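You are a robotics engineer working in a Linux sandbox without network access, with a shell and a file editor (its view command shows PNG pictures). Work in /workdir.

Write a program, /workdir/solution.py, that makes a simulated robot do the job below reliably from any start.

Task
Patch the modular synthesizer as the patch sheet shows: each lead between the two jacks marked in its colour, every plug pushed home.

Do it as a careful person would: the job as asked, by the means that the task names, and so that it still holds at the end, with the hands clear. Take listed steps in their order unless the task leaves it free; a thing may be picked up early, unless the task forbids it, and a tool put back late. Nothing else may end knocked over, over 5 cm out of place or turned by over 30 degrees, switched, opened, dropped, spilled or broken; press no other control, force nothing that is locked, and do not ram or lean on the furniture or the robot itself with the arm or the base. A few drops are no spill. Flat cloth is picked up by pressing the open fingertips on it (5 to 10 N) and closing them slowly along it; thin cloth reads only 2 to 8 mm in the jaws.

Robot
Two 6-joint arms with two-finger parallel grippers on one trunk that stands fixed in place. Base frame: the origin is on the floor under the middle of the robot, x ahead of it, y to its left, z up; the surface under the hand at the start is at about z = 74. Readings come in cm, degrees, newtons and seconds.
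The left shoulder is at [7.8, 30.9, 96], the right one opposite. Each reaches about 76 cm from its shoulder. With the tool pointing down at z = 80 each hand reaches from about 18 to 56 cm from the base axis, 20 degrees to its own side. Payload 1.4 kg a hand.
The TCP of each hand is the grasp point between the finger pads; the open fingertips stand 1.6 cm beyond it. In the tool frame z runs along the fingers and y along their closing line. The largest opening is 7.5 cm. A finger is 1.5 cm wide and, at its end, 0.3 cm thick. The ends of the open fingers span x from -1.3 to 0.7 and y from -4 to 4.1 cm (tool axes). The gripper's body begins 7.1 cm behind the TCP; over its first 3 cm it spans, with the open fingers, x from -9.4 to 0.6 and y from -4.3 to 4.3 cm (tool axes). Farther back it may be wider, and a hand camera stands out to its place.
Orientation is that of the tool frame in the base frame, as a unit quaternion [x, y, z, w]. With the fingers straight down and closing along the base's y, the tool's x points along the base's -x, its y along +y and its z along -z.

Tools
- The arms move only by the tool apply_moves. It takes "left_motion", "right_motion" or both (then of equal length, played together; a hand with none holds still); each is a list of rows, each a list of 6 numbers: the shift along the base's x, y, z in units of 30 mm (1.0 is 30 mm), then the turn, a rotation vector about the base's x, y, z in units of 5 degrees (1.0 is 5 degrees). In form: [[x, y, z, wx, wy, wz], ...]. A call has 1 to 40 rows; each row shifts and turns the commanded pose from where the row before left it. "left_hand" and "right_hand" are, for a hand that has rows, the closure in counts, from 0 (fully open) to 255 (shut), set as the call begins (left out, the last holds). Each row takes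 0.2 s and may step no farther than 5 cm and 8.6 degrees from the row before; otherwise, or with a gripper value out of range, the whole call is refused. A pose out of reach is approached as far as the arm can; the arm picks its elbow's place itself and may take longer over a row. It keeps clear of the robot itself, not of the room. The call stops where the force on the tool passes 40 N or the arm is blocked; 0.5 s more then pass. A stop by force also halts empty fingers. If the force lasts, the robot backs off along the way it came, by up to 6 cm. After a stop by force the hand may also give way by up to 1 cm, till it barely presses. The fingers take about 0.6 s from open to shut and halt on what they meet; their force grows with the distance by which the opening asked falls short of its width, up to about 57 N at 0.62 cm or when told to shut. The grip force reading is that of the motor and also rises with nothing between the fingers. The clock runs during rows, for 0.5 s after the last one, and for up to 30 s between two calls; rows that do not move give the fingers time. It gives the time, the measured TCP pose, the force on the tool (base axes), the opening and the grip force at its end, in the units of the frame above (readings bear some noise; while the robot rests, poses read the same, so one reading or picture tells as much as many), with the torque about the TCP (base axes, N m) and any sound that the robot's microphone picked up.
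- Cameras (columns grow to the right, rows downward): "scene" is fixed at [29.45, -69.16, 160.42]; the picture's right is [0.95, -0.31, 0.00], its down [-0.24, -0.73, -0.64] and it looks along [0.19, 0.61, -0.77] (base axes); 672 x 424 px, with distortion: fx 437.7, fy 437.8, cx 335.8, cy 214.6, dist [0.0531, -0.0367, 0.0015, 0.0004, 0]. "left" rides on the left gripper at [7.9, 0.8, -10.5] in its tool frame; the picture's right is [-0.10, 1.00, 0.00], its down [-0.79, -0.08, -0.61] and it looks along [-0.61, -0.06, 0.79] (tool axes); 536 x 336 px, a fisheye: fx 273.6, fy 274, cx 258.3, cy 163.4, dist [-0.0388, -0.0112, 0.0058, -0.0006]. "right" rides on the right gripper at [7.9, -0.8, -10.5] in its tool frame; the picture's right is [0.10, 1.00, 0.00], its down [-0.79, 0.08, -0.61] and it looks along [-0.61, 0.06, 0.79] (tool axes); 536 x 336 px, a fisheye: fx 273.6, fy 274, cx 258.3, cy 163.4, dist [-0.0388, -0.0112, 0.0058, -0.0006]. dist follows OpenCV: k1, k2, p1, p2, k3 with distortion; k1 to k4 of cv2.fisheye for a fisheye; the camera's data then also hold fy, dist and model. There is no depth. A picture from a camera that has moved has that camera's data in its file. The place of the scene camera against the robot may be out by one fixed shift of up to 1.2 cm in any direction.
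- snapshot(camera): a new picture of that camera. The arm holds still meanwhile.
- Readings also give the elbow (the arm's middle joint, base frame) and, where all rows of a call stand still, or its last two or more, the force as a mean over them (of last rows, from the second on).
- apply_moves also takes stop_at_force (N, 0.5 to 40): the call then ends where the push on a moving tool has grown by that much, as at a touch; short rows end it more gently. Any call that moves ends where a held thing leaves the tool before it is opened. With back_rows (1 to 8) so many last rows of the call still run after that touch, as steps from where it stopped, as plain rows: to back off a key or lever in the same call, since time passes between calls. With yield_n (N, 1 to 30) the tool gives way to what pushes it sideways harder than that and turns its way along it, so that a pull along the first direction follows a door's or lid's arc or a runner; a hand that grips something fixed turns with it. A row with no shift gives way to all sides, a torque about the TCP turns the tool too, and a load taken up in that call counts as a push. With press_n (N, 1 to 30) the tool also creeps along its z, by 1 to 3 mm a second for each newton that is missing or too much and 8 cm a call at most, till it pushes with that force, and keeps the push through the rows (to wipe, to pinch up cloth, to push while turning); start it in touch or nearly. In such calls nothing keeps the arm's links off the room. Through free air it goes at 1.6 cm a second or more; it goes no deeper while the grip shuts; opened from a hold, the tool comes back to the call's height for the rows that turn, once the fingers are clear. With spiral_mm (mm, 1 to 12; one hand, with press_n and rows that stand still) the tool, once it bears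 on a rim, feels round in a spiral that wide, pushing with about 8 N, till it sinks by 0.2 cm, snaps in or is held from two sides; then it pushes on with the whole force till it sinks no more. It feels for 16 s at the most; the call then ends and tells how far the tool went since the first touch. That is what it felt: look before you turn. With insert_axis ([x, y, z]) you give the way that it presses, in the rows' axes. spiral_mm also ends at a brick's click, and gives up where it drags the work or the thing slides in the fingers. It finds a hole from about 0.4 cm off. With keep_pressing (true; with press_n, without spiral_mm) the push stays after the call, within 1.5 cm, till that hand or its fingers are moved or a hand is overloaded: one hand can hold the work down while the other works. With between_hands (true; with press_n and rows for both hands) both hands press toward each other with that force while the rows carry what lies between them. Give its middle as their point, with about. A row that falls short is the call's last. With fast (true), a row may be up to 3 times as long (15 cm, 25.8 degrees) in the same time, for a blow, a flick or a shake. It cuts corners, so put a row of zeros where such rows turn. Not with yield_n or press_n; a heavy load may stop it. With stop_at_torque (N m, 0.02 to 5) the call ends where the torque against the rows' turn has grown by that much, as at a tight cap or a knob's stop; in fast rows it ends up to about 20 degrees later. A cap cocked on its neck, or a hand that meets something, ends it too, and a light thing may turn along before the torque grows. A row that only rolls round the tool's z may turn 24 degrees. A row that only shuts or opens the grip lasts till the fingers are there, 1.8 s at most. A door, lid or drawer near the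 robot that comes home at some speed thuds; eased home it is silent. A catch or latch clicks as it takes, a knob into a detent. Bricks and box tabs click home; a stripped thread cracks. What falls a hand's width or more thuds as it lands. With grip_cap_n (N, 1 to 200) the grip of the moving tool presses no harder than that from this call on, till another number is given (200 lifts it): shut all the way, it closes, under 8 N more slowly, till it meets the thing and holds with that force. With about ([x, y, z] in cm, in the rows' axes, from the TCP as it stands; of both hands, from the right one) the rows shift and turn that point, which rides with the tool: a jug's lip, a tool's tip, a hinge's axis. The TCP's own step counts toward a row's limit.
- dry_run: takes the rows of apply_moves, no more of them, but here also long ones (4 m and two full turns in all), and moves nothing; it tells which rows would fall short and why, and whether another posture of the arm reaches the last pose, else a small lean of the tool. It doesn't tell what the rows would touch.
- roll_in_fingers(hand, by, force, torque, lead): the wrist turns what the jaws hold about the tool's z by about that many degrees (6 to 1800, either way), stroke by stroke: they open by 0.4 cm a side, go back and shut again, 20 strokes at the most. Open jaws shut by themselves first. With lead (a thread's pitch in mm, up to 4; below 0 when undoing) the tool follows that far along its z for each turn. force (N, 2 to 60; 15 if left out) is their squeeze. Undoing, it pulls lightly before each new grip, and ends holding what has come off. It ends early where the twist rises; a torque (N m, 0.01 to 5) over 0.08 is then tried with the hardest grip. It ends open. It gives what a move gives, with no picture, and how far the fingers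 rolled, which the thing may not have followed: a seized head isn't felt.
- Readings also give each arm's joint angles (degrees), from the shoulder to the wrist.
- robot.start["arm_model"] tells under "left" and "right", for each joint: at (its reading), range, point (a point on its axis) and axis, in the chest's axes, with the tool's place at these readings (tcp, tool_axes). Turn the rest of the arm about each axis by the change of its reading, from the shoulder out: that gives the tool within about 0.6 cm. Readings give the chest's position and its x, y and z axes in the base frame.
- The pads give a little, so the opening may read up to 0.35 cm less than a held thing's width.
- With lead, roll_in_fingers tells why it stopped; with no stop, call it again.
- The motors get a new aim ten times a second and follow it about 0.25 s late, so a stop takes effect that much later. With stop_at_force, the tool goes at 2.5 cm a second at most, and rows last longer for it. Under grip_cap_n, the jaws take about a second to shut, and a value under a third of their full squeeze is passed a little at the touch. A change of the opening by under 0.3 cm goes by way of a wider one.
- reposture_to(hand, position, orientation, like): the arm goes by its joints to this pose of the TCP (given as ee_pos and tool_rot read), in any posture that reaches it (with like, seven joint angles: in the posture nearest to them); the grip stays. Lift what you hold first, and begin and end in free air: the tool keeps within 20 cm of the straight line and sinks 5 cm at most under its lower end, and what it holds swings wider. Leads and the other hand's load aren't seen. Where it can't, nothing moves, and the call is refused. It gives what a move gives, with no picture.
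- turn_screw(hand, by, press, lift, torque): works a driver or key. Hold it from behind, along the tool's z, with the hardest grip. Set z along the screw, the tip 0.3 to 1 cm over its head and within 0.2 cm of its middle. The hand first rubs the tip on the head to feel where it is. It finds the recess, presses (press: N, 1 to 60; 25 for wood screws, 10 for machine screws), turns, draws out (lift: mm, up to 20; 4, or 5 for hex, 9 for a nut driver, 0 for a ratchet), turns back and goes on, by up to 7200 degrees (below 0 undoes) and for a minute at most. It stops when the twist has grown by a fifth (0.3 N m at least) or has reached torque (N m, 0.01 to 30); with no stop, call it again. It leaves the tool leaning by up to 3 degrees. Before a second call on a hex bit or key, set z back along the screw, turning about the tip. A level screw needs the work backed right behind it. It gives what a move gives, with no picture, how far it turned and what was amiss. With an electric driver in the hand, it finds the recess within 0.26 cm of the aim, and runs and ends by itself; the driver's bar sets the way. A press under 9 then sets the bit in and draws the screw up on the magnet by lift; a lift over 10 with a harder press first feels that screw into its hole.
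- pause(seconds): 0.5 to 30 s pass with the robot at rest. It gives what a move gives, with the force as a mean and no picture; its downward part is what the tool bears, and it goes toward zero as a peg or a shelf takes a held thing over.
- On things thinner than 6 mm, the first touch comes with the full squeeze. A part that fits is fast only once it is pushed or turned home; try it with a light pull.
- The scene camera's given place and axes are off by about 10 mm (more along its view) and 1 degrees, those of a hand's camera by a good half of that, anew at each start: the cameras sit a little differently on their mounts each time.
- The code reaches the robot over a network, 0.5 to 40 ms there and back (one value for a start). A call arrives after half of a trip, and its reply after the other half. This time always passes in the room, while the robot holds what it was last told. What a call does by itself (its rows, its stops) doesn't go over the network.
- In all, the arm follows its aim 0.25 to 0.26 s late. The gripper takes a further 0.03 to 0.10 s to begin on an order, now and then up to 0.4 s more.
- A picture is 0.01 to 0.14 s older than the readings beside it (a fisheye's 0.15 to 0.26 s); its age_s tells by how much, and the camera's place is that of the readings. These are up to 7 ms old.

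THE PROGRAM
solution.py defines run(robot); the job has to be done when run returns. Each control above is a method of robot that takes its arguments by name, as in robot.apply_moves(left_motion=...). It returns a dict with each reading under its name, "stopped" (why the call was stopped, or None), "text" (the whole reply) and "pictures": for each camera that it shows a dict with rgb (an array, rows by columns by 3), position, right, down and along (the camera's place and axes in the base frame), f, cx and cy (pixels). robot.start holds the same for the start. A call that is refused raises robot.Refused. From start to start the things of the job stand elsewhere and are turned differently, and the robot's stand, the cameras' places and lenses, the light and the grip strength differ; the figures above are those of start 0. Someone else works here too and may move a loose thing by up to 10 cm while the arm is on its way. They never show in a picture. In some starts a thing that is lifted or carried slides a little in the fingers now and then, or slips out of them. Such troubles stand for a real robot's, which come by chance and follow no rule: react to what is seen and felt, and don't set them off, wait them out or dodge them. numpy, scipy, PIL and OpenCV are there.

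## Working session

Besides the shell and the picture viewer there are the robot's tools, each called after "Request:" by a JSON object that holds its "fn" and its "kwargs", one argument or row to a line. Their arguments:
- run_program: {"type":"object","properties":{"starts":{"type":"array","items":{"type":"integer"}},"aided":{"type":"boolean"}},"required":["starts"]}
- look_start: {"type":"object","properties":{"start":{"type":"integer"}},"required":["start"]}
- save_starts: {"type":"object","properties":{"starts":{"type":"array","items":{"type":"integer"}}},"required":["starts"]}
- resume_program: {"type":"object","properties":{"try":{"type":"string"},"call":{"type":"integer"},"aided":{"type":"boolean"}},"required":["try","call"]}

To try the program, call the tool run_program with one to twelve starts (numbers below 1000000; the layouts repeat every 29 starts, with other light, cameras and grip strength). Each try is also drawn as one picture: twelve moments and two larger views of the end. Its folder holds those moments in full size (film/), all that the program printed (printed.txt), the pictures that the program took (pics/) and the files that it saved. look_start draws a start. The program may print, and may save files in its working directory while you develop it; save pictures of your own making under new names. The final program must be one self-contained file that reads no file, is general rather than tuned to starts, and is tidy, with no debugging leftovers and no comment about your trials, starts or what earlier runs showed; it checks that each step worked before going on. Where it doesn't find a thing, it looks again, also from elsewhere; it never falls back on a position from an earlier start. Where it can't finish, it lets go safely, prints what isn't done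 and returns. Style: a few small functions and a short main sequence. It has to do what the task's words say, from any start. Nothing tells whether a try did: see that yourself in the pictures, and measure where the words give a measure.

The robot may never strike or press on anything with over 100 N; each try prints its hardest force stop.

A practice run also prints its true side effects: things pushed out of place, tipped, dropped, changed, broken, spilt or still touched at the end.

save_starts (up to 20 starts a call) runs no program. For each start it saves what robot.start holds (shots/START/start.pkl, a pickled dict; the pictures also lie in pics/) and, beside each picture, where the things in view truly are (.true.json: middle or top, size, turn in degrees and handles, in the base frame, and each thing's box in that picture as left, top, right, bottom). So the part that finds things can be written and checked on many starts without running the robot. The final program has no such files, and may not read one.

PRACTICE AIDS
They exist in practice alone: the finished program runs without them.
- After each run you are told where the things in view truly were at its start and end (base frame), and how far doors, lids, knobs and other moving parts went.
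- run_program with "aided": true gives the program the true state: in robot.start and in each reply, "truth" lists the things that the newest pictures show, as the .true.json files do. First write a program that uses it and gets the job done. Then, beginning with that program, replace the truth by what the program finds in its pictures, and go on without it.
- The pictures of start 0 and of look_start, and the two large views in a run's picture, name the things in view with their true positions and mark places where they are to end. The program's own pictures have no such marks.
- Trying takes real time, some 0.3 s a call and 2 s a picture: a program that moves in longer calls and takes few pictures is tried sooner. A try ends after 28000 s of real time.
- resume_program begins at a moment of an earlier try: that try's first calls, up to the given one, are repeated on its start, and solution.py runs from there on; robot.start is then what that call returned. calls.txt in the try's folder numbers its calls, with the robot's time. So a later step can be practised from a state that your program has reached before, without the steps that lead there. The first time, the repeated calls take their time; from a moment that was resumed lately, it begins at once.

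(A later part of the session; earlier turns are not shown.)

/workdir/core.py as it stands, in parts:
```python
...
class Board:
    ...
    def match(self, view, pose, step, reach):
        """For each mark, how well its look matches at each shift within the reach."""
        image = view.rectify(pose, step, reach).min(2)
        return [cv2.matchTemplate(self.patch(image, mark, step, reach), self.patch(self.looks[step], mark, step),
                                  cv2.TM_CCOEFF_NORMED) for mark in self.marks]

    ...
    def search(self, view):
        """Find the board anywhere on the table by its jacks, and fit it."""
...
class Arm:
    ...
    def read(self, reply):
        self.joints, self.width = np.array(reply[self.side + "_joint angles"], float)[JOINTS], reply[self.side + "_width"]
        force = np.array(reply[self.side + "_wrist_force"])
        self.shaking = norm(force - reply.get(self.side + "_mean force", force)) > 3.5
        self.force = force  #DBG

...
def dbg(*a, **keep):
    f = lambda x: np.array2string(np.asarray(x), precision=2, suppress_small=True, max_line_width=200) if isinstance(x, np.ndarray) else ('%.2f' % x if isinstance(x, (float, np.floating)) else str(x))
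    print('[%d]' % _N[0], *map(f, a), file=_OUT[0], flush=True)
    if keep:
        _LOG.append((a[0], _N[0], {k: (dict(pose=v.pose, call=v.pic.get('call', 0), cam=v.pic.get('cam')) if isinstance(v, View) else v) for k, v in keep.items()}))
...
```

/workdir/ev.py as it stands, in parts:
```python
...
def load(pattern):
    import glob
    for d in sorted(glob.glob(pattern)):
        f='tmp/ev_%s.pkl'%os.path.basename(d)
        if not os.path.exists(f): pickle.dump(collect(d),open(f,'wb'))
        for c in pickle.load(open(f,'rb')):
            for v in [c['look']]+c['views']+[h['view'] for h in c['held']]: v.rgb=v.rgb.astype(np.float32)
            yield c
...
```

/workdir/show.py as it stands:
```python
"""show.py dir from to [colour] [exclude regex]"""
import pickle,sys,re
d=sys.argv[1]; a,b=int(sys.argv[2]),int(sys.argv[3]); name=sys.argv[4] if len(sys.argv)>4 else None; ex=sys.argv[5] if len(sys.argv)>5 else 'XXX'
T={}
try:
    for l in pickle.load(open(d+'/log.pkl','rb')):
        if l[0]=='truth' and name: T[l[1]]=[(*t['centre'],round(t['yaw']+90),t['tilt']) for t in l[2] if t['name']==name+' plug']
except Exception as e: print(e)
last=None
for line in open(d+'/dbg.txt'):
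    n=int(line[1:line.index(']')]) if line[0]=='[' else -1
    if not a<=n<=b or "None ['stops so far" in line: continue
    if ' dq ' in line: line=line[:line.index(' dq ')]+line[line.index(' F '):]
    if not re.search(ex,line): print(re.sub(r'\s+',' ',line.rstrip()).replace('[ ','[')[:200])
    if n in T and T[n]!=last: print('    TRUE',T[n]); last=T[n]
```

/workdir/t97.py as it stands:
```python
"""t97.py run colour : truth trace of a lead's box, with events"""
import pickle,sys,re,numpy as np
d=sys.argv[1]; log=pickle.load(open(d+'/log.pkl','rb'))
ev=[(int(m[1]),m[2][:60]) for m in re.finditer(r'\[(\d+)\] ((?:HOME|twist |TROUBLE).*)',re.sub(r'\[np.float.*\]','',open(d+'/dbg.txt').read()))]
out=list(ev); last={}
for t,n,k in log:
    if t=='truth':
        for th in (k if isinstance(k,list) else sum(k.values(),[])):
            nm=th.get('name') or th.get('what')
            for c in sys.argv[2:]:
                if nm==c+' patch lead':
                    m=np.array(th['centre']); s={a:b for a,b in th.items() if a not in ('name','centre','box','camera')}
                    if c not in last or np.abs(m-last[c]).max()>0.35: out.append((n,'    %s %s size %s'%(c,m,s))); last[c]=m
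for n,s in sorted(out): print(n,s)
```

View /workdir/runs/041_start308/film.png

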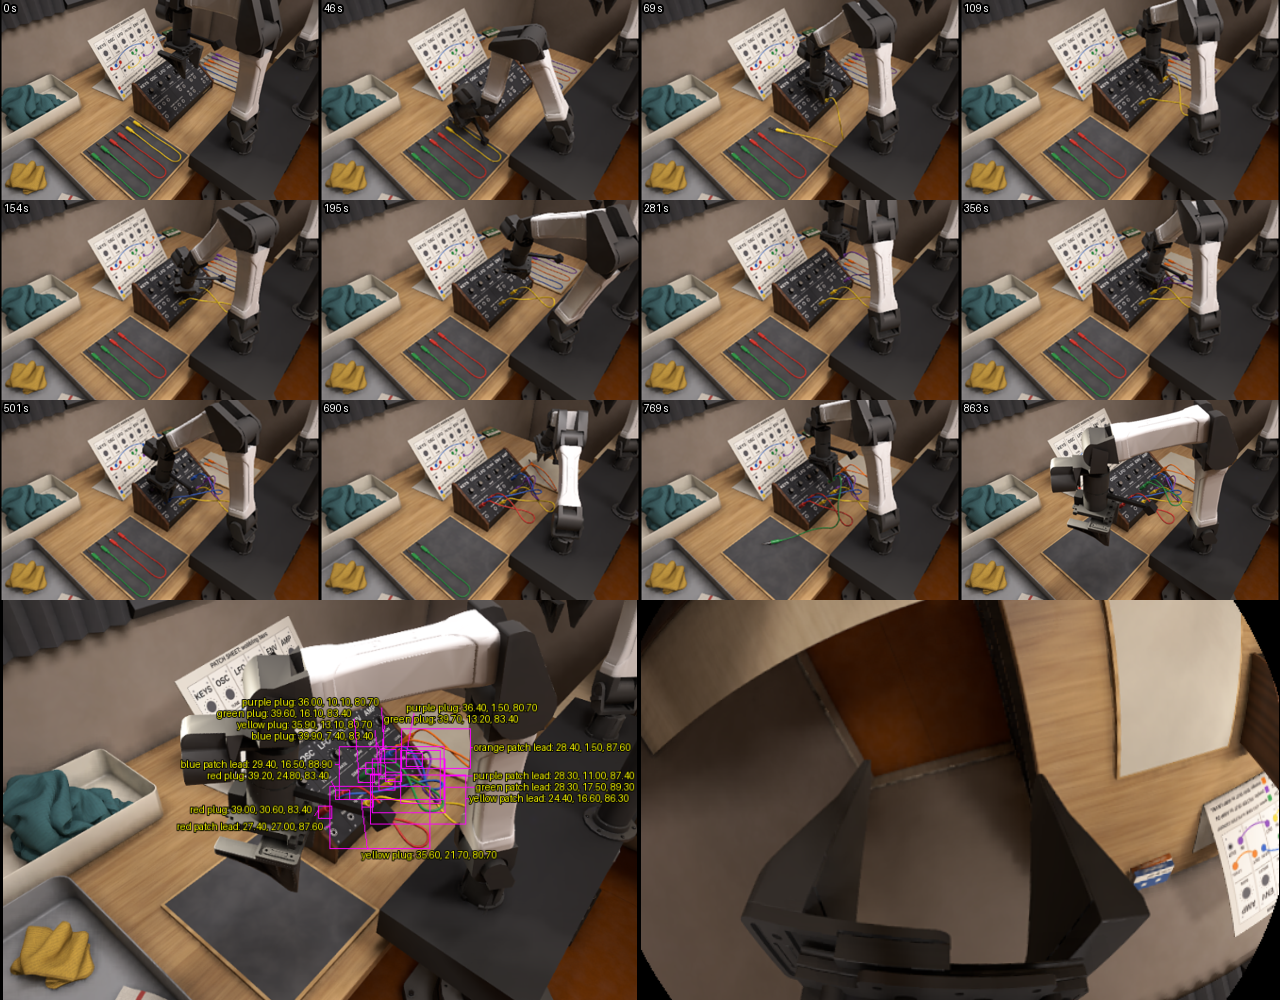

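```bash
cd /workdir && python3 t97.py runs/041_start308 purple | cut -c1-200 | awk '$1>150' | head -30;  python3 t97.py runs/041_start325 purple | cut -c1-200 | awk '$1>150' | head -30; python3 show.py runs/041_start366 398 418 | cut -c1-200; ls runs/041_start308/pics | tail -5
```

```text
156     purple [24.2  4.6 86.4] size {'corners': [[15.2, 2.4, 86.0], [34.2, 1.4, 83.7], [32.9, 10.2, 84.6], [15.1, 4.5, 86.6]], 'top_z': 87.5}
159     purple [24.4  5.2 86.1] size {'corners': [[15.7, 3.4, 85.9], [34.2, 1.4, 83.7], [33.5, 10.2, 83.8], [15.4, 5.9, 86.5]], 'top_z': 87.0}
162 HOME purple 5
165 twist left  165.49
168     purple [24.7  5.8 86.3] size {'corners': [[15.6, 4.6, 86.4], [34.2, 1.4, 83.7], [33.9, 10.2, 83.7], [15.7, 6.6, 87.4]], 'top_z': 87.5}
174     purple [25.   5.9 87.3] size {'corners': [[15.9, 4.7, 88.7], [34.2, 1.4, 83.7], [34.0, 10.2, 83.8], [16.4, 6.3, 90.1]], 'top_z': 90.2}
180     purple [25.5  5.7 88.6] size {'corners': [[16.8, 4.1, 91.5], [34.2, 1.4, 83.7], [34.0, 10.1, 83.8], [17.0, 4.4, 92.6]], 'top_z': 93.2}
200     purple [25.2  5.8 87.8] size {'corners': [[16.3, 4.3, 89.6], [34.2, 1.4, 83.7], [34.0, 10.1, 83.8], [16.3, 4.6, 90.7]], 'top_z': 91.5}
213     purple [25.1  5.9 87.4] size {'corners': [[16.0, 4.5, 89.1], [34.2, 1.4, 83.7], [33.9, 10.1, 83.8], [16.3, 5.0, 90.1]], 'top_z': 90.6}
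218 HOME blue 13
233     purple [27.9  9.1 90.5] size {'corners': [[34.2, 1.4, 83.7], [34.2, 1.4, 83.7], [21.1, 13.8, 95.2], [21.1, 13.8, 95.2]], 'top_z': 96.6}
235     purple [27.8 10.6 88. ] size {'corners': [[33.8, 1.5, 84.2], [34.2, 1.4, 83.7], [21.7, 16.9, 89.9], [21.1, 16.8, 88.9]], 'top_z': 90.9}
238     purple [28.2 10.9 87.7] size {'corners': [[33.9, 1.5, 84.2], [34.2, 1.4, 83.7], [22.9, 17.5, 89.3], [21.6, 16.8, 87.7]], 'top_z': 90.9}
259 HOME blue 9
287 HOME red 8
315 HOME red 10
347 HOME orange 15
382 HOME orange 14
411 HOME green 11
442 HOME green 12
151     purple [19.2 15.4 86.6] size {'corners': [[10.7, 12.1, 86.0], [29.5, 12.7, 83.7], [27.5, 21.4, 86.1], [10.6, 14.6, 86.6]], 'top_z': 88.3}
155     purple [19.6 16.1 86.4] size {'corners': [[10.7, 13.8, 86.0], [29.5, 12.7, 83.7], [28.5, 21.5, 85.1], [10.9, 16.4, 86.6]], 'top_z': 87.5}
164     purple [19.9 16.5 86.3] size {'corners': [[10.8, 14.9, 85.9], [29.5, 12.7, 83.7], [29.1, 21.4, 84.6], [10.8, 17.0, 86.2]], 'top_z': 87.2}
166     purple [20.1 16.9 86.1] size {'corners': [[11.3, 15.3, 85.9], [29.5, 12.7, 83.7], [29.6, 21.4, 84.1], [11.0, 17.9, 86.2]], 'top_z': 86.9}
169 HOME purple 5
172 twist left  206.40
174     purple [20.4 17.3 86. ] size {'corners': [[29.5, 12.7, 83.7], [30.1, 21.4, 83.7], [11.3, 18.8, 86.1], [11.2, 16.6, 85.9]], 'top_z': 86.7}
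181     purple [20.6 17.8 86.4] size {'corners': [[29.5, 12.7, 83.7], [30.1, 21.4, 83.8], [11.7, 18.7, 87.8], [11.5, 17.0, 86.5]], 'top_z': 88.0}
187     purple [21.  17.6 87.9] size {'corners': [[29.5, 12.7, 83.7], [30.2, 21.3, 83.8], [12.8, 17.6, 91.6], [12.1, 16.5, 89.9]], 'top_z': 91.8}
193     purple [21.3 17.2 88.6] size {'corners': [[29.5, 12.7, 83.7], [30.1, 21.3, 83.8], [12.6, 15.9, 91.5], [12.6, 15.9, 91.5]], 'top_z': 93.4}
213     purple [21.  17.4 87.9] size {'corners': [[29.5, 12.7, 83.7], [30.1, 21.3, 83.8], [12.2, 16.3, 90.7], [12.1, 16.2, 90.2]], 'top_z': 91.7}
217     purple [20.9 17.5 87.5] size {'corners': [[29.5, 12.7, 83.7], [30.1, 21.3, 83.8], [12.2, 16.6, 90.4], [11.9, 16.3, 89.3]], 'top_z': 90.9}
227     purple [20.9 17.6 87. ] size {'corners': [[29.5, 12.7, 83.7], [30.1, 21.3, 83.8], [11.9, 16.8, 89.1], [11.7, 16.5, 88.0]], 'top_z': 89.8}
230 HOME blue 13
245     purple [23.9 20.8 90.4] size {'corners': [[29.4, 12.7, 83.7], [29.4, 12.7, 83.7], [17.6, 26.1, 95.1], [17.6, 26.1, 95.1]], 'top_z': 96.5}
247     purple [24.1 22.2 88.4] size {'corners': [[29.5, 12.7, 83.7], [29.5, 12.7, 83.7], [18.1, 28.9, 90.7], [17.9, 28.9, 89.6]], 'top_z': 91.7}
269     purple [24.5 22.5 88.3] size {'corners': [[29.2, 12.8, 84.2], [29.5, 12.7, 83.7], [19.0, 29.5, 90.1], [18.8, 29.5, 89.6]], 'top_z': 91.4}
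271 HOME blue 9
302 HOME red 8
334 HOME red 10
337 twist left  95.35
387 HOME orange 15
420 HOME orange 14
423 twist left  105.73
451     purple [24.5 22.6 87.9] size {'corners': [[29.2, 12.8, 84.2], [29.5, 12.7, 83.7], [19.2, 29.5, 89.6], [18.8, 29.5, 88.5]], 'top_z': 90.9}
464 HOME green 11
478     purple [24.5 22.6 87.5] size {'corners': [[29.2, 12.8, 84.2], [29.5, 12.7, 83.7], [19.1, 29.6, 88.5], [18.8, 29.5, 87.4]], 'top_z': 90.7}
491     purple [24.7 22.7 87.9] size {'corners': [[28.8, 12.9, 84.7], [29.5, 12.7, 83.7], [20.0, 29.6, 89.6], [19.2, 29.7, 88.1]], 'top_z': 91.0}
504 HOME green 12
507 twist left  103.70
[399] push 12 False [0.99 0.12 0.03 -0.13 -0.16 0.58] [-11.9 2.3 7.5] 1.29
[400] !! apply_moves None ['heard: snap']
[400] push 16 True [2.11 0.08 0.13 -0.04 0.02 0.72] [-8.1 -0.1 9.6] 1.29
[401] push 20 True [2.27 0.18 0.1 -0.19 0.24 0.37] [-10.9 -0.7 18.1] 1.28
[403] HOME green 11
[404] move left 9 [34.93 15.31 98.7 ] err [0.01 0.02 0.15] [-0.06 -0.71 0.18] F [-0.6 1.4 -2.8] w 2.41
[405] move left 11 [32.86 45.77 98.92] err [-0.06 0.13 -0.08] [-0.36 0.42 0.15] F [2.8 2.2 1.1] w 7.45
[406] marks 20
[406] errors left [1.45 -0.27 1.09 0.81 -0.55 1.98 1.4 0.13 0.24] miss [-0.11 0.06 -0.02 -0.79 0.44 0.48] chi 7.52
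[406] spot green 1.00 0.96 [34.63 42.78 75.6 ] 60.00
[406] spot green 0.58 0.38 [32.23 38.43 75.6 ] -120.00
[406] spot green 0.54 0.40 [26.38 27.78 75.6 ] -130.00
[406] lookout green left 1
[406] plan [-2.2 27.97 75.6 ] 61.23 [(269, 'left', 12, 0, (0, -22))]
[407] move left 12 [27.99 41.16 85.32] err [-0. 0.09 -0.28] [-0.98 0.44 0.22] F [-1.2 0. 3.8] w 3.95
[408] marks 16
[408] errors left [1.38 -0.24 1.29 0.76 -0.7 2.04 1.39 0.13 0.29] miss [-0.21 0.04 0.07 -0.55 -0.06 0.37] chi 4.75
[408] plug 0.91 [34.15 41.38 75.68] [-0.03 -1.11 -0. ] 64.55
[408] flanks 0.00 0.00
[409] move left 7 [33.6 42.23 80.9 ] err [-0.31 -0.01 -0.28] [-0.37 0.52 -0.2 ] F [-0.4 1.2 4.8] w 3.95
[410] marks 0
[410] plug 0.90 [34.03 41.44 75.74] [-0.04 1.62 0. ] 61.35
[410] flanks 0.00 0.00
[411] !! apply_moves stopped in row 10 (left hand): the force on the tool passed its limit at 40 N (the readings are from after the stop); the commanded pose is now the measured one ['stopped in row 1
[411] TROUBLE the left arm stopped short
[413] !! apply_moves None ["left hand out of reach, approached as far as the arm can: row 5 (row 5: the arm would meet the robot's body; short by 1.6 cm and 0.0 degrees)"]
[415] !! apply_moves None ["left hand out of reach, approached as far as the arm can: row 2 (row 2: the arm would meet the robot's body; short by 0.3 cm and 0.0 degrees)"]
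[417] !! apply_moves None ["left hand out of reach, approached as far as the arm can: row 2 (row 2: the arm would meet the robot's body; short by 0.9 cm and 0.0 degrees)"]
[418] move left 11 [31.29 20.27 99.12] err [0.15 -0.35 0.12] [-0.35 0.36 -0.73] F [-4.7 3.2 -4.5] w 7.45
481_left.png
497_left.json
497_left.png
499_left.json
499_left.png
```

```bash
cd /workdir && for r in 041_start308 041_start366 041_start325 041_start354 041_start321; do echo $r; python3 t97.py runs/$r blue purple | cut -c1-200 | sed "s/size {'corners'://" | awk '/HOME blue 13/{f=1} f{print} /HOME blue 9/{exit}' | head -12; done
```

```text
041_start308
218 HOME blue 13
228     blue [31.2 -1.3 80.9]  [[23.8, -2.4, 78.0], [42.6, -10.4, 75.6], [37.7, 7.3, 86.4], [23.0, -0.7, 80.6]], 'top_z': 88.4}
233     blue [28.  14.5 93.3]  [[22.0, 11.6, 96.4], [37.7, 7.3, 86.4], [32.4, 27.5, 93.9], [28.3, 24.2, 95.8]], 'top_z': 96.6}
233     purple [27.9  9.1 90.5]  [[34.2, 1.4, 83.7], [34.2, 1.4, 83.7], [21.1, 13.8, 95.2], [21.1, 13.8, 95.2]], 'top_z': 96.6}
235     blue [28.3 15.6 89.6]  [[21.5, 13.4, 91.1], [37.7, 7.3, 86.4], [34.6, 27.6, 88.7], [21.0, 14.9, 90.5]], 'top_z': 91.1}
235     purple [27.8 10.6 88. ]  [[33.8, 1.5, 84.2], [34.2, 1.4, 83.7], [21.7, 16.9, 89.9], [21.1, 16.8, 88.9]], 'top_z': 90.9}
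238     blue [28.7 16.  89.3]  [[21.4, 14.1, 90.5], [37.7, 7.3, 86.4], [35.4, 27.5, 87.8], [21.2, 15.7, 90.6]], 'top_z': 90.7}
238     purple [28.2 10.9 87.7]  [[33.9, 1.5, 84.2], [34.2, 1.4, 83.7], [22.9, 17.5, 89.3], [21.6, 16.8, 87.7]], 'top_z': 90.9}
251     blue [29.1 16.3 89. ]  [[21.8, 15.0, 90.6], [37.7, 7.3, 86.4], [36.5, 27.6, 86.6], [21.8, 16.6, 90.6]], 'top_z': 90.7}
259 HOME blue 9
041_start366
214 HOME blue 13
227     blue [28.  15.7 92.1]  [[21.6, 12.7, 92.9], [37.7, 7.3, 86.4], [32.8, 27.2, 93.3], [21.2, 14.6, 93.4]], 'top_z': 95.4}
227     purple [25.2  6.3 87.8]  [[16.3, 5.5, 89.5], [34.2, 1.4, 83.7], [33.9, 10.1, 83.8], [16.4, 6.2, 91.0]], 'top_z': 91.4}
229     blue [28.7 16.4 90.2]  [[21.7, 14.2, 91.2], [37.7, 7.3, 86.4], [34.9, 27.6, 89.3], [21.5, 16.3, 91.5]], 'top_z': 91.6}
231     blue [29.1 16.8 89.7]  [[21.9, 15.0, 90.8], [37.7, 7.3, 86.4], [35.9, 27.6, 87.9], [21.9, 17.1, 90.9]], 'top_z': 91.0}
240     blue [29.3 16.9 89.3]  [[22.0, 15.4, 90.3], [37.7, 7.3, 86.4], [36.1, 27.7, 87.3], [22.0, 17.4, 90.3]], 'top_z': 90.4}
242     blue [29.6 17.1 88.9]  [[22.2, 15.9, 90.0], [37.7, 7.4, 86.4], [36.9, 27.7, 86.3], [22.4, 18.0, 90.0]], 'top_z': 90.1}
244 HOME blue 9
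041_start325
230 HOME blue 13
241     blue [24.6 11.5 81.3]  [[17.1, 11.7, 78.7], [34.1, 1.6, 75.6], [33.6, 18.2, 86.4], [16.4, 13.8, 81.1]], 'top_z': 88.4}
244     blue [24.5 10.5 81.5]  [[16.9, 10.5, 79.2], [33.9, 0.5, 75.6], [33.6, 18.2, 86.4], [16.8, 13.0, 81.9]], 'top_z': 88.4}
245     blue [24.6 26.2 93.3]  [[18.0, 24.1, 96.2], [33.6, 18.2, 86.4], [30.5, 38.6, 93.9], [17.6, 24.8, 94.7]], 'top_z': 96.6}
245     purple [23.9 20.8 90.4]  [[29.4, 12.7, 83.7], [29.4, 12.7, 83.7], [17.6, 26.1, 95.1], [17.6, 26.1, 95.1]], 'top_z': 96.5}
247     blue [25.1 27.3 90.1]  [[18.0, 26.0, 92.0], [33.6, 18.2, 86.4], [32.6, 38.6, 89.0], [17.6, 27.3, 91.1]], 'top_z': 92.1}
247     purple [24.1 22.2 88.4]  [[29.5, 12.7, 83.7], [29.5, 12.7, 83.7], [18.1, 28.9, 90.7], [17.9, 28.9, 89.6]], 'top_z': 91.7}
249     blue [25.6 27.5 89.8]  [[18.4, 26.5, 92.0], [33.6, 18.2, 86.4], [33.6, 38.6, 87.8], [18.1, 27.8, 91.1]], 'top_z': 92.0}
255     blue [25.3 27.  89.5]  [[17.6, 26.0, 91.1], [33.6, 18.2, 86.4], [33.2, 37.9, 87.6], [17.4, 27.4, 90.3]], 'top_z': 91.3}
264     blue [25.8 27.4 90. ]  [[18.4, 26.7, 92.1], [33.7, 18.2, 86.4], [34.0, 38.3, 87.9], [18.1, 28.0, 91.3]], 'top_z': 92.2}
268     blue [26.3 27.7 89.6]  [[33.7, 18.2, 86.4], [35.0, 38.4, 86.3], [18.7, 28.6, 91.5], [18.9, 27.9, 92.4]], 'top_z': 92.7}
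269     purple [24.5 22.5 88.3]  [[29.2, 12.8, 84.2], [29.5, 12.7, 83.7], [19.0, 29.5, 90.1], [18.8, 29.5, 89.6]], 'top_z': 91.4}
041_start354
242 HOME blue 13
257     blue [24.6 10.4 81.1]  [[32.6, -2.0, 75.6], [33.6, 18.2, 86.4], [17.2, 13.4, 81.0], [17.6, 11.1, 78.2]], 'top_z': 88.5}
258     blue [24.9 10.8 81.1]  [[17.5, 11.7, 78.3], [33.0, -1.4, 75.6], [33.6, 18.2, 86.4], [17.3, 13.6, 81.0]], 'top_z': 88.5}
265     blue [24.8 27.3 92.7]  [[18.3, 24.7, 93.6], [33.6, 18.2, 86.4], [30.2, 38.4, 93.9], [17.9, 26.7, 94.1]], 'top_z': 96.2}
265     purple [20.8 17.4 87.1]  [[29.5, 12.7, 83.7], [30.1, 21.3, 83.8], [12.2, 17.0, 90.1], [11.7, 16.2, 88.7]], 'top_z': 90.3}
268     blue [25.7 28.1 90.4]  [[18.5, 26.7, 91.9], [33.6, 18.2, 86.4], [33.0, 38.5, 89.1], [18.5, 28.7, 92.0]], 'top_z': 92.1}
271     blue [26.1 28.4 90.1]  [[18.9, 27.4, 91.8], [33.6, 18.2, 86.4], [33.9, 38.5, 87.8], [19.0, 29.5, 91.8]], 'top_z': 92.0}
281     blue [26.6 28.7 89.6]  [[33.6, 18.2, 86.4], [34.7, 38.5, 86.7], [19.6, 30.2, 91.5], [19.3, 28.2, 91.6]], 'top_z': 91.7}
284 HOME blue 9
041_start321
227 HOME blue 13
240     blue [21.8 16.5 91.9]  [[15.3, 13.8, 92.2], [31.1, 7.4, 86.4], [27.0, 27.7, 93.1], [14.9, 15.7, 92.7]], 'top_z': 95.3}
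240     purple [19.3  5.9 89.7]  [[27.1, 1.8, 83.7], [27.6, 10.4, 83.8], [11.4, 5.0, 93.0], [11.3, 4.0, 94.3]], 'top_z': 95.2}
243     blue [22.9 17.1 90.6]  [[15.9, 15.2, 92.1], [31.1, 7.4, 86.4], [29.9, 27.8, 89.1], [15.8, 17.3, 92.4]], 'top_z': 92.4}
247     blue [23.5 17.5 89.8]  [[16.3, 16.2, 90.9], [31.1, 7.4, 86.4], [31.1, 27.8, 87.9], [16.2, 18.2, 91.1]], 'top_z': 91.1}
258     blue [24.  17.8 89.3]  [[31.1, 7.4, 86.4], [32.0, 27.7, 86.3], [16.9, 19.1, 91.0], [16.7, 17.1, 90.9]], 'top_z': 91.1}
260 HOME blue 9
```

```bash
cd /workdir && grep -E "^\[(411|413|415|417|418)\]" runs/041_start366/dbg.txt | cut -c1-700; python3 show.py runs/041_start366 418 436 green "errors|marks|seen|spot" | cut -c1-200; python3 - <<'E'
import pickle
r=pickle.load(open('runs/041_start366/rec.pkl','rb'))
print(type(r),len(r))
for i in (409,410,411,412,413):
    x=r[i]
    print(i, str(x)[:50] if not isinstance(x,(dict,tuple,list)) else ({k:v for k,v in x.items() if k.startswith('left')} if isinstance(x,dict) else [({k:v for k,v in y.items() if k.startswith('left') and 'motion' not in k} if isinstance(y,dict) else str(y)[:40]) for y in x]))
E
```

```text
[411]   !! apply_moves stopped in row 10 (left hand): the force on the tool passed its limit at 40 N (the readings are from after the stop); the commanded pose is now the measured one ['stopped in row 10 (left hand): the force on the tool passed its limit at 40 N (the readings are from after the stop); the commanded pose is now the measured one']
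[411] TROUBLE the left arm stopped short
[413]   !! apply_moves None ["left hand out of reach, approached as far as the arm can: row 5 (row 5: the arm would meet the robot's body; short by 1.6 cm and 0.0 degrees)"]
[415]   !! apply_moves None ["left hand out of reach, approached as far as the arm can: row 2 (row 2: the arm would meet the robot's body; short by 0.3 cm and 0.0 degrees)"]
[417]   !! apply_moves None ["left hand out of reach, approached as far as the arm can: row 2 (row 2: the arm would meet the robot's body; short by 0.9 cm and 0.0 degrees)"]
[418]   move left 11 [31.29 20.27 99.12] err [ 0.15 -0.35  0.12] [-0.35  0.36 -0.73] dq [ 42.38  10.41 -61.69  88.29  -6.79   9.63] qerr [ 0.32  0.79 -1.01  0.41 -0.51 -0.33] F [-4.7  3.2 -4.5] w 7.45
[418] move left 11 [31.29 20.27 99.12] err [0.15 -0.35 0.12] [-0.35 0.36 -0.73] F [-4.7 3.2 -4.5] w 7.45
    TRUE [(34.4, 44.2, 75.7, 65, 87), (39.5, 16.1, 83.4, 7, 35)]
[420] move left 6 [31.12 6.34 99.26] err [-0.14 -0.28 0.26] [-0.1 -0.08 -0.94] F [-6.4 5.3 -3.6] w 7.45
    TRUE [(34.3, 44.1, 75.7, 65, 88), (39.5, 16.1, 83.4, 7, 35)]
    TRUE [(34.3, 44.1, 75.7, 65, 87), (39.5, 16.1, 83.4, 7, 35)]
[421] final
[421] final
[422] move left 14 [33.15 45.71 99.57] err [0.23 0.07 0.57] [0.05 0.01 -0.49] F [5.7 2.9 2.8] w 7.45
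    TRUE [(34.3, 44.0, 75.7, 65, 87), (39.5, 16.1, 83.4, 7, 35)]
    TRUE [(34.4, 44.0, 75.7, 65, 87), (39.5, 16.1, 83.4, 7, 35)]
[423] lookout green left 1
[423] plan [-2.16 27.42 75.61] 62.75 [(322, 'left', 12, 0, (0, -30))]
[424] move left 11 [27.71 42.1 85.55] err [-0.04 -0. -0.05] [-0.44 0.55 -0.65] F [0. 0.9 3.6] w 4.25
[425] plug 0.87 [33.98 40.94 75.92] [0.03 0.96 -0. ] 65.01
[425] flanks 0.00 0.00
[426] move left 8 [33.79 42. 81.44] err [0.12 0.01 0.03] [0.01 0.28 -0.58] F [-0.5 1.5 4.2] w 4.25
    TRUE [(34.3, 43.9, 75.7, 64, 88), (39.5, 16.1, 83.4, 7, 35)]
[427] plug 0.89 [34.27 40.84 75.66] [-0.03 1.68 0. ] 62.78
[427] flanks 0.00 0.05
[428] move left 11 [33.8 41.33 76.74] err [-0.04 -0.16 0.29] [0.01 -0.1 -0.3 ] F [-1.5 1.9 5.6] w 4.25
    TRUE [(34.3, 43.9, 75.6, 64, 88), (39.5, 16.1, 83.4, 7, 35)]
[429] move left 3 [34.43 41.84 76.73] err [0.59 0.35 0.58] [0.58 -1.21 0.5 ] F [-3.1 -1. 7.5] w 1.85
    TRUE [(35.6, 44.1, 75.7, 49, 82), (39.5, 16.1, 83.4, 7, 35)]
[430] move left 4 [34.68 41.77 76.68] err [0.84 0.28 1.13] [1.13 -2.45 -0.54] F [0.6 -0.1 7.1] w 1.85
    TRUE [(35.9, 44.1, 75.7, 48, 82), (39.5, 16.1, 83.4, 7, 35)]
[431] poise 0
    TRUE [(36.2, 44.0, 75.8, 34, 83), (39.5, 16.1, 83.4, 7, 35)]
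[432] move left 35 [35.09 12.3 92.38] err [0.37 0.1 0.16] [0.24 -1.04 -0.56] F [0.5 -0.3 3.3] w 1.31
    TRUE [(35.9, 13.1, 89.8, 9, 27), (39.5, 16.1, 83.4, 7, 35)]
[433] held 0.60 True 1.31 [0.56 -0.08 0.54] [58.14 -0.01] tip [-4.89 0.22 0.05]
[433] try 0
[434] move left 5 [36.84 12.18 88.39] err [0.05 0.06 0.02] [-0.06 -0.07 -0.28] F [6.3 -2.6 0.4] w 1.31
    TRUE [(38.0, 13.2, 86.0, 9, 35), (39.5, 16.1, 83.4, 7, 35)]
[435] held 0.63 True 1.31 [0.2 -0.03 0.49] [57.7 -0.54] tip [-0.15 0.06 -0.01]
[435] trim [0.06 -0.01] [-0.99 0.97]
[436] move left 4 [37.33 12.33 88.2 ] err [-0.61 0.05 1.48] [0.11 0.31 -0.8 ] F [-10. 3. 5.3] w 1.31
    TRUE [(38.3, 13.1, 86.0, 9, 35), (39.5, 16.1, 83.4, 7, 35)]
<class 'list'> 459
409 ['apply_moves', {}, {'left_ee_pos': [32.82, 43.53, 81.29], 'left_tool_rot': [-0.243, 0.904, 0.105, 0.335], 'left_wrist_force': [-0.4, 1.2, 4.8], 'left_mean force': [-0.09, 1.49, 3.8], 'left_moment': [-0.07, 0.09, -0.08], 'left_width': 3.95, 'left_gripper_force': 0.1, 'left_joint angles': [-24.4, 0.9, 0.0, 155.7, -17.4, 95.3, 3.7], 'left_elbow': [8.04, 30.96, 122.5], "left joints allow a turn about the tool's z of": [130.0, -120.0]}]
410 ['snapshot', {}, {}]
411 ['apply_moves', {}, {'left_ee_pos': [32.64, 43.17, 77.04], 'left_tool_rot': [-0.302, 0.858, 0.15, 0.387], 'left_wrist_force': [0.2, -0.1, -3.9], 'left_moment': [0.04, -0.08, 0.02], 'left_width': 3.95, 'left_gripper_force': 0.2, 'left_joint angles': [-19.3, 18.4, 0.0, 164.4, -49.8, 106.0, 12.6], 'left_elbow': [15.82, 33.27, 120.84], "left joints allow a turn about the tool's z of": [140.0, -110.0]}]
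412 ['apply_moves', {'left_hand': 99}, {'left_ee_pos': [32.68, 43.12, 77.04], 'left_tool_rot': [-0.303, 0.858, 0.149, 0.387], 'left_wrist_force': [-0.5, 0.2, -1.2], 'left_mean force': [0.0, 0.18, -2.02], 'left_moment': [0.02, -0.05, -0.02], 'left_width': 4.55, 'left_gripper_force': 0.0, 'left_joint angles': [-19.2, 18.4, 0.0, 164.4, -49.8, 105.8, 12.7], 'left_elbow': [15.82, 33.27, 120.84], "left joints allow a turn about the tool's z of": [140.0, -110.0]}]
413 ['apply_moves', {}, {'left_ee_pos': [30.81, 43.11, 81.04], 'left_tool_rot': [-0.299, 0.858, 0.144, 0.391], 'left_wrist_force': [4.3, -0.4, -4.1], 'left_moment': [0.04, -0.09, 0.08], 'left_width': 4.55, 'left_gripper_force': 0.0, 'left_joint angles': [-21.6, -1.8, 0.0, 167.2, -33.3, 103.5, 10.9], 'left_elbow': [6.86, 30.46, 122.21], 'left hand out of reach, approached as far as the arm can': "row 5 (row 5: the arm would meet the robot's body; short by 1.6 cm and 0.0 degrees)", "left joints allow a turn about the tool's z of": [0.0, -70.0]}]
```

```bash
cd /workdir && cat > t99.py <<'E'
"""elbow angle at picks vs force"""
import pickle,sys,glob,numpy as np
rows=[]
for d in sorted(sum((glob.glob(g) for g in sys.argv[1:]),[])):
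    try: r=pickle.load(open(d+'/rec.pkl','rb'))
    except Exception: continue
    prev=-9
    for i,x in enumerate(r):
        if not isinstance(x,list) or len(x)<3: continue
        for s in ('left','right'):
            q=x[2].get(s+'_joint angles')
            if q and q[3]>155:
                item=(q[3],d[5:],i,s,x[2][s+'_ee_pos'],x[2].get(s+'_wrist_force'),[k for k in x[2] if 'reach' in k or k=='stopped' and x[2][k]], q)
                if i-prev<6 and rows and rows[-1][1]==d[5:]:
                    if item[0]>rows[-1][0]: rows[-1]=item
                else: rows.append(item)
                prev=i
for row in sorted(rows)[-45:]: print(*row)
E
python3 t99.py 'runs/033*' 'runs/040*' 'runs/041*' 'runs/032*'; python3 - <<'E'
import pickle
s=pickle.load(open('/workdir/runs/041_start366/rec.pkl','rb'))[0]
print(type(s)); 
s=s if isinstance(s,dict) else s[2]
print(s['arm_model']['left']['range'])
E
```

```text
<class 'tuple'>
[[-148.0, 173.0], [-88.0, 118.0], [0.0, 0.0], [2.0, 175.0], [-88.0, 88.0], [2.0, 178.0], [-118.0, 118.0]]
```

```bash
cd /workdir && sed -i 's/isinstance(x,list)/isinstance(x,(list,tuple))/' t99.py && python3 t99.py 'runs/033*' 'runs/040*' 'runs/041*' 'runs/032*' | cut -c1-200
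```

```text
155.1 033_start259 443 left [35.73, 48.57, 77.51] [-6.4, -3.8, 11.6] [] [-30.0, 23.1, 0.0, 155.1, -49.2, 95.1, 3.3]
155.2 033_start234 360 left [35.29, 47.71, 76.65] [0.4, -0.3, 4.3] [] [-31.3, 23.7, 0.0, 155.2, -47.6, 88.7, -3.9]
155.3 032_start205 420 left [29.52, 43.75, 82.28] [-0.5, 1.2, 4.0] ['left hand out of reach, approached as far as the arm can'] [-29.3, -6.5, 0.0, 155.3, -4.3, 92.1, 2.0]
155.3 040_start321 379 left [34.91, 48.28, 76.62] [-1.0, 0.4, 5.1] [] [-33.4, 23.7, 0.0, 155.3, -47.7, 86.2, -6.3]
155.7 032_start205 48 left [38.2, 41.18, 76.51] [-1.2, -0.1, 6.0] [] [-16.9, 24.3, 0.0, 155.7, -48.9, 95.0, 1.4]
156.0 040_start321 54 left [37.72, 41.54, 76.52] [1.0, 0.1, 4.7] [] [-17.7, 23.4, 0.0, 156.0, -47.7, 95.1, 1.5]
156.1 032_start205 444 left [29.17, 43.41, 82.27] [-0.4, 1.1, 4.6] ['left hand out of reach, approached as far as the arm can'] [-28.4, -7.5, 0.0, 156.1, -3.9, 93.4, 3.0]
156.3 032_start205 432 left [29.14, 43.3, 82.44] [-0.6, 1.9, 3.9] ['left hand out of reach, approached as far as the arm can'] [-27.7, -8.2, 0.0, 156.3, -3.7, 94.3, 2.9]
156.3 041_start366 285 left [36.24, 45.66, 76.92] [0.4, 0.3, 5.5] [] [-24.8, 23.2, 0.0, 156.3, -49.1, 95.9, 2.4]
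156.6 033_start234 48 left [37.73, 41.15, 76.55] [-0.2, -0.2, 5.3] [] [-18.1, 23.5, 0.0, 156.6, -48.8, 92.5, -0.4]
157.2 041_start321 51 left [37.78, 40.27, 76.5] [-0.6, 0.2, 5.7] [] [-15.9, 23.6, 0.0, 157.2, -49.5, 94.3, 0.7]
157.3 041_start350 60 left [37.86, 40.73, 76.49] [0.5, -1.0, 5.7] [] [-16.2, 24.4, 0.0, 157.3, -51.2, 95.6, 2.4]
159.3 040_start321 484 left [37.25, 43.05, 76.66] [-3.1, -1.7, 5.9] [] [-25.7, 27.1, 0.0, 159.3, -59.7, 85.9, 7.8]
160.0 040_start321 473 left [36.01, 42.8, 76.68] [1.8, -0.6, 5.6] [] [-25.7, 23.3, 0.0, 160.0, -53.4, 87.0, 8.2]
160.0 040_start321 499 left [35.57, 41.75, 76.56] [0.8, 0.6, 5.7] [] [-21.4, 21.1, 0.0, 160.0, -48.7, 89.8, -2.7]
160.2 032_start205 547 left [31.45, 44.55, 76.74] [-1.0, 0.4, 6.1] [] [-21.6, 16.1, 0.0, 160.2, -37.2, 107.6, 11.1]
161.6 041_start350 503 left [35.75, 41.74, 76.69] [1.1, 0.7, 6.1] [] [-23.5, 22.9, 0.0, 161.6, -54.5, 88.8, 9.8]
162.0 041_start321 473 left [31.98, 45.52, 76.66] [0.1, 1.0, 6.4] [] [-24.5, 19.2, 0.0, 162.0, -46.8, 104.8, 12.3]
162.9 033_start234 436 left [32.01, 45.63, 76.66] [-1.3, 1.5, 5.5] [] [-26.5, 19.6, 0.0, 162.9, -49.4, 100.2, 7.3]
165.4 040_start301 397 left [36.05, 28.01, 76.64] [2.7, 1.0, 6.3] [] [7.9, 21.8, 0.0, 165.4, -56.7, 99.6, 8.2]
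165.6 041_start366 428 left [33.1, 42.54, 76.96] [-1.5, 1.9, 5.6] [] [-19.7, 19.9, 0.0, 165.6, -54.6, 101.3, 7.6]
167.2 041_start366 413 left [30.81, 43.11, 81.04] [4.3, -0.4, -4.1] ['left hand out of reach, approached as far as the arm can'] [-21.6, -1.8, 0.0, 167.2, -33.3, 103.5, 10.9]
```

```bash
cd /workdir && cat > t100.py <<'E'
"""settling moves in grasp_plug"""
import sys,glob,re,numpy as np
n=0;out=[]
for d in sorted(sum((glob.glob(g) for g in sys.argv[1:]),[])):
    seq=[];prev=None;L=open(d+'/dbg.txt').read().split('\n')
    for i,l in enumerate(L):
        m=re.match(r'\[(\d+)\]\s+move (\w+) (\d+) \[(.*?)\] err \[(.*?)\].* F \[(.*?)\] w ([\d.]+)',l)
        if m and 1.7<float(m[7])<1.95 and int(m[3])<9 and float(m[4].split()[2])<79:
            seq.append((int(m[1]),np.array(m[4].split(),float),np.array(m[5].split(),float),np.array(m[6].split(),float)))
        elif m or 'held' in l:
            if seq:
                n+=1
                h=next((x for x in L[i:i+12] if ' held ' in x),'')
                h=re.search(r'held.*?\[(.*?)\] \[(.*?)\]',h)
                if len(seq)>1: out.append((max(np.hypot(*s[2][:2]) for s in seq),d[5:],seq[0][0],seq[0][1].round(0),' | '.join('h%.2f z%.2f F%.0f'%(np.hypot(*s[2][:2]),s[1][2],s[3][2]) for s in seq),'dz0 %.2f'%(seq[0][2][2]-.3),h and h[1]))
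            seq=[]
print(n,len(out))
for o in sorted(out,key=lambda o:o[0]): print(*o[1:])
E
python3 t100.py 'runs/033*' 'runs/040*' 'runs/041*' | tail -70
```

```text
041_start342 236 [45. -2. 77.] h0.48 z76.93 F4 | h0.85 z76.86 F6 dz0 0.27  1.18 -0.01  0.93
041_start350 216 [ 38. -10.  77.] h0.38 z76.70 F3 | h0.56 z76.61 F5 | h0.86 z76.53 F7 dz0 0.44  0.8  -0.02  0.98
041_start308 229 [ 43. -12.  77.] h0.16 z76.65 F4 | h0.55 z76.57 F6 | h0.86 z76.53 F8 dz0 0.41  1.66 -0.01  0.99
040_start331 52 [49. 50. 77.] h0.49 z76.60 F3 | h0.86 z76.53 F3 dz0 0.27  1.18 -0.01  0.92
041_start366 348 [ 40. -19.  78.] h0.35 z77.55 F3 | h0.77 z77.52 F4 | h0.87 z77.46 F6 dz0 0.46  1.38 -0.02  0.9 
033_start239 254 [51. 57. 77.] h0.16 z76.87 F5 | h0.72 z76.82 F5 | h0.87 z76.79 F6 dz0 0.35  1.31 -0.02  0.94
041_start326 197 [50. -8. 77.] h0.42 z77.08 F4 | h0.88 z76.94 F5 dz0 0.36  1.17 -0.01  0.93
033_start268 136 [48. -5. 77.] h0.48 z76.65 F4 | h0.62 z76.58 F6 | h0.88 z76.53 F7 dz0 0.34  1.06 -0.02  0.95
040_start317 270 [46. 62. 77.] h0.33 z76.99 F5 | h0.88 z76.92 F6 dz0 0.25  1.37 -0.02  0.95
040_start321 195 [ 38. -11.  77.] h0.28 z76.64 F4 | h0.51 z76.61 F6 | h0.88 z76.59 F6 dz0 0.33  1.05 -0.02  0.97
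041_start366 429 [34. 42. 77.] h0.69 z76.73 F8 | h0.89 z76.68 F7 dz0 0.28  0.56 -0.08  0.54
033_start249 201 [ 50. -11.  77.] h0.39 z76.72 F4 | h0.71 z76.65 F4 | h0.89 z76.59 F6 dz0 0.47  1.44 -0.05  0.91
033_start240 103 [ 37. -20.  78.] h0.48 z77.73 F3 | h0.75 z77.65 F5 | h0.89 z77.55 F6 dz0 0.45  1.32 -0.01  0.96
040_start331 275 [ 49. -14.  77.] h0.41 z76.89 F3 | h0.81 z76.87 F4 | h0.90 z76.82 F5 dz0 0.30  1.13 -0.02  0.91
040_start307 219 [ 50. -11.  76.] h0.33 z76.36 F4 | h0.77 z76.28 F6 | h0.91 z76.23 F6 dz0 0.34 1.74 0.04 0.9 
033_start249 239 [ 48. -16.  77.] h0.60 z76.73 F5 | h0.92 z76.62 F8 dz0 0.35 1.35 0.   0.94
033_start240 152 [44. -5. 77.] h0.36 z76.60 F4 | h0.78 z76.60 F7 | h0.93 z76.52 F8 dz0 0.30  1.21 -0.01  0.9 
041_start308 51 [42. 39. 77.] h0.70 z76.76 F6 | h0.97 z76.68 F7 dz0 0.26  1.74 -0.04  1.02
033_start235 413 [37. 52. 77.] h0.53 z76.69 F7 | h0.98 z76.58 F12 dz0 0.31  1.78 -0.03  0.58
041_start350 146 [ 33. -24.  77.] h0.20 z77.37 F4 | h0.55 z77.37 F5 | h0.99 z77.24 F6 dz0 0.48  1.41 -0.02  0.92
041_start325 144 [ 36. -14.  77.] h0.23 z77.28 F4 | h0.79 z77.29 F5 | h1.01 z77.17 F6 dz0 0.27  1.35 -0.03  0.85
040_start325 141 [ 36. -14.  77.] h0.54 z77.29 F3 | h0.93 z77.29 F5 | h1.03 z77.24 F6 dz0 0.34  1.42 -0.03  0.93
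041_start342 50 [46. 54. 77.] h0.55 z76.54 F5 | h1.03 z76.49 F6 dz0 0.30 1.67 0.01 0.94
040_start307 388 [ 48. -16.  77.] h0.54 z76.67 F6 | h1.08 z76.62 F6 dz0 0.29 1.79 0.04 0.93
041_start326 408 [44. 51. 77.] h0.65 z76.76 F5 | h1.08 z76.69 F7 dz0 0.30  1.18 -0.01  0.67
033_start257 345 [50. 50. 77.] h0.60 z76.60 F6 | h0.99 z76.60 F6 | h1.08 z76.46 F9 dz0 0.49 1.52 0.   0.93
041_start325 207 [42.  1. 77.] h0.40 z76.75 F4 | h0.66 z76.67 F6 | h1.08 z76.65 F8 dz0 0.36  1.26 -0.03  0.93
040_start321 303 [ 35. -19.  77.] h0.38 z77.32 F3 | h0.79 z77.24 F5 | h1.09 z77.26 F6 dz0 0.44  1.45 -0.02  0.92
041_start354 150 [ 36. -13.  77.] h0.21 z77.48 F5 | h0.80 z77.51 F5 | h1.09 z77.37 F6 dz0 0.39  1.74 -0.03  0.89
033_start257 48 [48. 34. 77.] h0.48 z76.64 F6 | h1.10 z76.62 F6 dz0 0.26  1.32 -0.01  0.86
033_start268 353 [45. 49. 77.] h0.49 z76.63 F8 | h1.11 z76.58 F7 dz0 0.25 1.54 0.02 0.53
041_start325 241 [36.  1. 77.] h0.55 z76.72 F4 | h1.12 z76.66 F9 | h1.12 z76.65 F11 dz0 0.40 1.79 0.01 0.93
033_start234 361 [37. 47. 77.] h0.65 z76.84 F5 | h1.14 z76.79 F5 dz0 0.25 1.78 0.04 0.93
040_start325 467 [36. 53. 77.] h0.42 z76.71 F7 | h1.14 z76.68 F9 | h1.10 z76.60 F12 dz0 0.32 1.15 0.02 0.88
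040_start339 202 [49. -9. 77.] h0.40 z76.61 F4 | h0.90 z76.59 F5 | h1.15 z76.54 F6 dz0 0.54  1.78 -0.02  0.87
033_start238 362 [37. -8. 77.] h0.48 z76.97 F4 | h0.98 z76.93 F5 | h1.18 z76.87 F7 dz0 0.38  1.75 -0.06  0.88
041_start351 54 [39. 53. 77.] h0.50 z76.72 F5 | h1.18 z76.67 F6 dz0 0.28  1.67 -0.    0.92
041_start325 51 [37. 52. 77.] h0.73 z76.70 F4 | h1.19 z76.60 F6 dz0 0.27  1.78 -0.01  0.92
040_start321 380 [37. 48. 77.] h0.70 z76.94 F7 | h1.19 z76.83 F6 dz0 0.31  1.52 -0.02  0.85
033_start238 49 [39. 54. 77.] h0.64 z76.67 F5 | h1.19 z76.58 F7 dz0 0.27  1.84 -0.05  0.88
041_start332 231 [41. -0. 77.] h0.48 z76.59 F5 | h0.94 z76.59 F8 | h1.20 z76.53 F7 dz0 0.27 1.75 0.01 0.91
033_start238 440 [36. 53. 77.] h0.36 z76.72 F6 | h0.88 z76.66 F10 | h1.20 z76.61 F12 dz0 0.33  1.79 -0.07  0.57
040_start308 218 [ 45. -14.  77.] h0.42 z77.09 F3 | h0.67 z77.06 F5 | h1.22 z77.00 F5 dz0 0.44  1.95 -0.01  0.98
040_start308 415 [39. 42. 77.] h0.86 z76.85 F5 | h1.23 z76.72 F7 dz0 0.35  1.57 -0.05  0.66
040_start329 244 [54. 24. 77.] h0.49 z76.62 F6 | h1.05 z76.61 F5 | h1.24 z76.52 F8 dz0 0.31 2.01 0.02 0.91
041_start341 363 [40. -7. 77.] h0.58 z76.90 F5 | h0.77 z76.82 F6 | h1.25 z76.88 F6 dz0 0.36  1.73 -0.02  0.92
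041_start342 426 [42. 57. 77.] h0.59 z76.61 F5 | h1.04 z76.54 F7 | h1.27 z76.47 F10 dz0 0.34  2.25 -0.03  0.7 
041_start325 311 [39. 62. 77.] h0.52 z76.88 F5 | h1.07 z76.87 F6 | h1.30 z76.84 F6 dz0 0.30  1.9 -0.   0.9
040_start343 241 [44. 48. 77.] h0.60 z76.63 F6 | h0.96 z76.62 F8 | h1.31 z76.57 F9 dz0 0.31 1.57 0.01 0.95
033_start242 366 [44. 20. 77.] h0.30 z76.69 F7 | h1.14 z76.66 F6 | h1.33 z76.56 F10 dz0 0.29 -0.09  0.01  0.92
040_start315 440 [43. 36. 77.] h0.29 z76.69 F9 | h1.34 z76.69 F6 dz0 0.25  0.52 -0.02  0.94
040_start317 400 [40. 56. 77.] h0.58 z76.67 F6 | h1.08 z76.69 F7 | h1.36 z76.58 F10 dz0 0.55 2.5  0.03 0.92
033_start258 230 [50. 48. 77.] h0.40 z76.82 F4 | h0.87 z76.78 F4 | h1.40 z76.72 F7 dz0 0.30 1.88 0.02 0.95
041_start325 481 [36. 53. 77.] h0.57 z76.70 F7 | h0.74 z76.66 F10 | h1.42 z76.60 F11 dz0 0.31 2.08 0.02 0.67
040_start317 96 [ 44. -17.  77.] h0.78 z76.59 F6 | h1.24 z76.53 F9 | h1.43 z76.49 F13 dz0 0.35 1.83 0.01 0.91
040_start301 290 [44. 37. 77.] h0.53 z76.64 F5 | h0.96 z76.60 F7 | h1.44 z76.51 F7 dz0 0.29  1.97 -0.    0.92
040_start325 381 [37. -9. 77.] h0.50 z77.05 F4 | h1.14 z77.03 F5 | h1.45 z76.94 F6 dz0 0.34  2.04 -0.01  0.87
041_start350 411 [39. 48. 77.] h0.36 z76.90 F4 | h1.01 z76.88 F6 | h1.49 z76.80 F8 dz0 0.29  1.88 -0.02  0.86
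033_start252 341 [48. 46. 77.] h0.58 z76.76 F5 | h1.00 z76.74 F6 | h1.49 z76.69 F8 dz0 0.31 1.9  0.02 0.79
040_start339 416 [44. 46. 77.] h0.32 z76.79 F4 | h0.96 z76.82 F6 | h1.50 z76.78 F9 dz0 0.29  0.96 -0.02  0.61
041_start354 261 [35. -3. 77.] h0.75 z77.23 F5 | h1.32 z77.24 F7 | h1.51 z77.18 F9 dz0 0.84 1.83 0.01 0.94
033_start238 229 [34. -3. 77.] h0.79 z77.04 F6 | h1.37 z76.95 F6 | h1.57 z76.94 F10 dz0 0.65  1.77 -0.04  0.87
033_start258 352 [44. 42. 77.] h0.54 z76.81 F7 | h1.01 z76.72 F10 | h1.57 z76.69 F10 dz0 0.43 0.25 0.32 0.97
041_start354 108 [ 44. -16.  77.] h0.92 z76.54 F5 | h1.23 z76.48 F7 | h1.58 z76.44 F10 dz0 0.38  2.04 -0.01  0.94
041_start308 420 [39. 43. 77.] h0.63 z76.90 F6 | h0.92 z76.81 F8 | h1.60 z76.74 F12 dz0 0.34  2.14 -0.06  0.67
040_start321 474 [38. 42. 77.] h0.67 z76.94 F7 | h1.43 z76.88 F6 | h1.67 z76.85 F8 dz0 0.40 2.89 0.02 1.03
033_start257 394 [45. 37. 77.] h0.56 z76.89 F6 | h1.00 z76.89 F7 | h1.80 z76.89 F7 dz0 0.35 1.36 0.04 1.23
041_start350 504 [37. 41. 77.] h0.95 z76.97 F5 | h1.24 z76.91 F7 | h1.88 z76.86 F8 dz0 0.43 2.29 0.04 0.9 
041_start321 388 [37. 48. 77.] h0.79 z76.91 F7 | h1.16 z76.89 F7 | h1.96 z76.89 F8 dz0 0.30  2.25 -0.02  0.92
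040_start301 398 [36. 28. 77.] h1.06 z76.91 F6 | h1.38 z76.82 F8 | h2.37 z76.84 F7 dz0 0.53 -0.39  0.02  0.88
```

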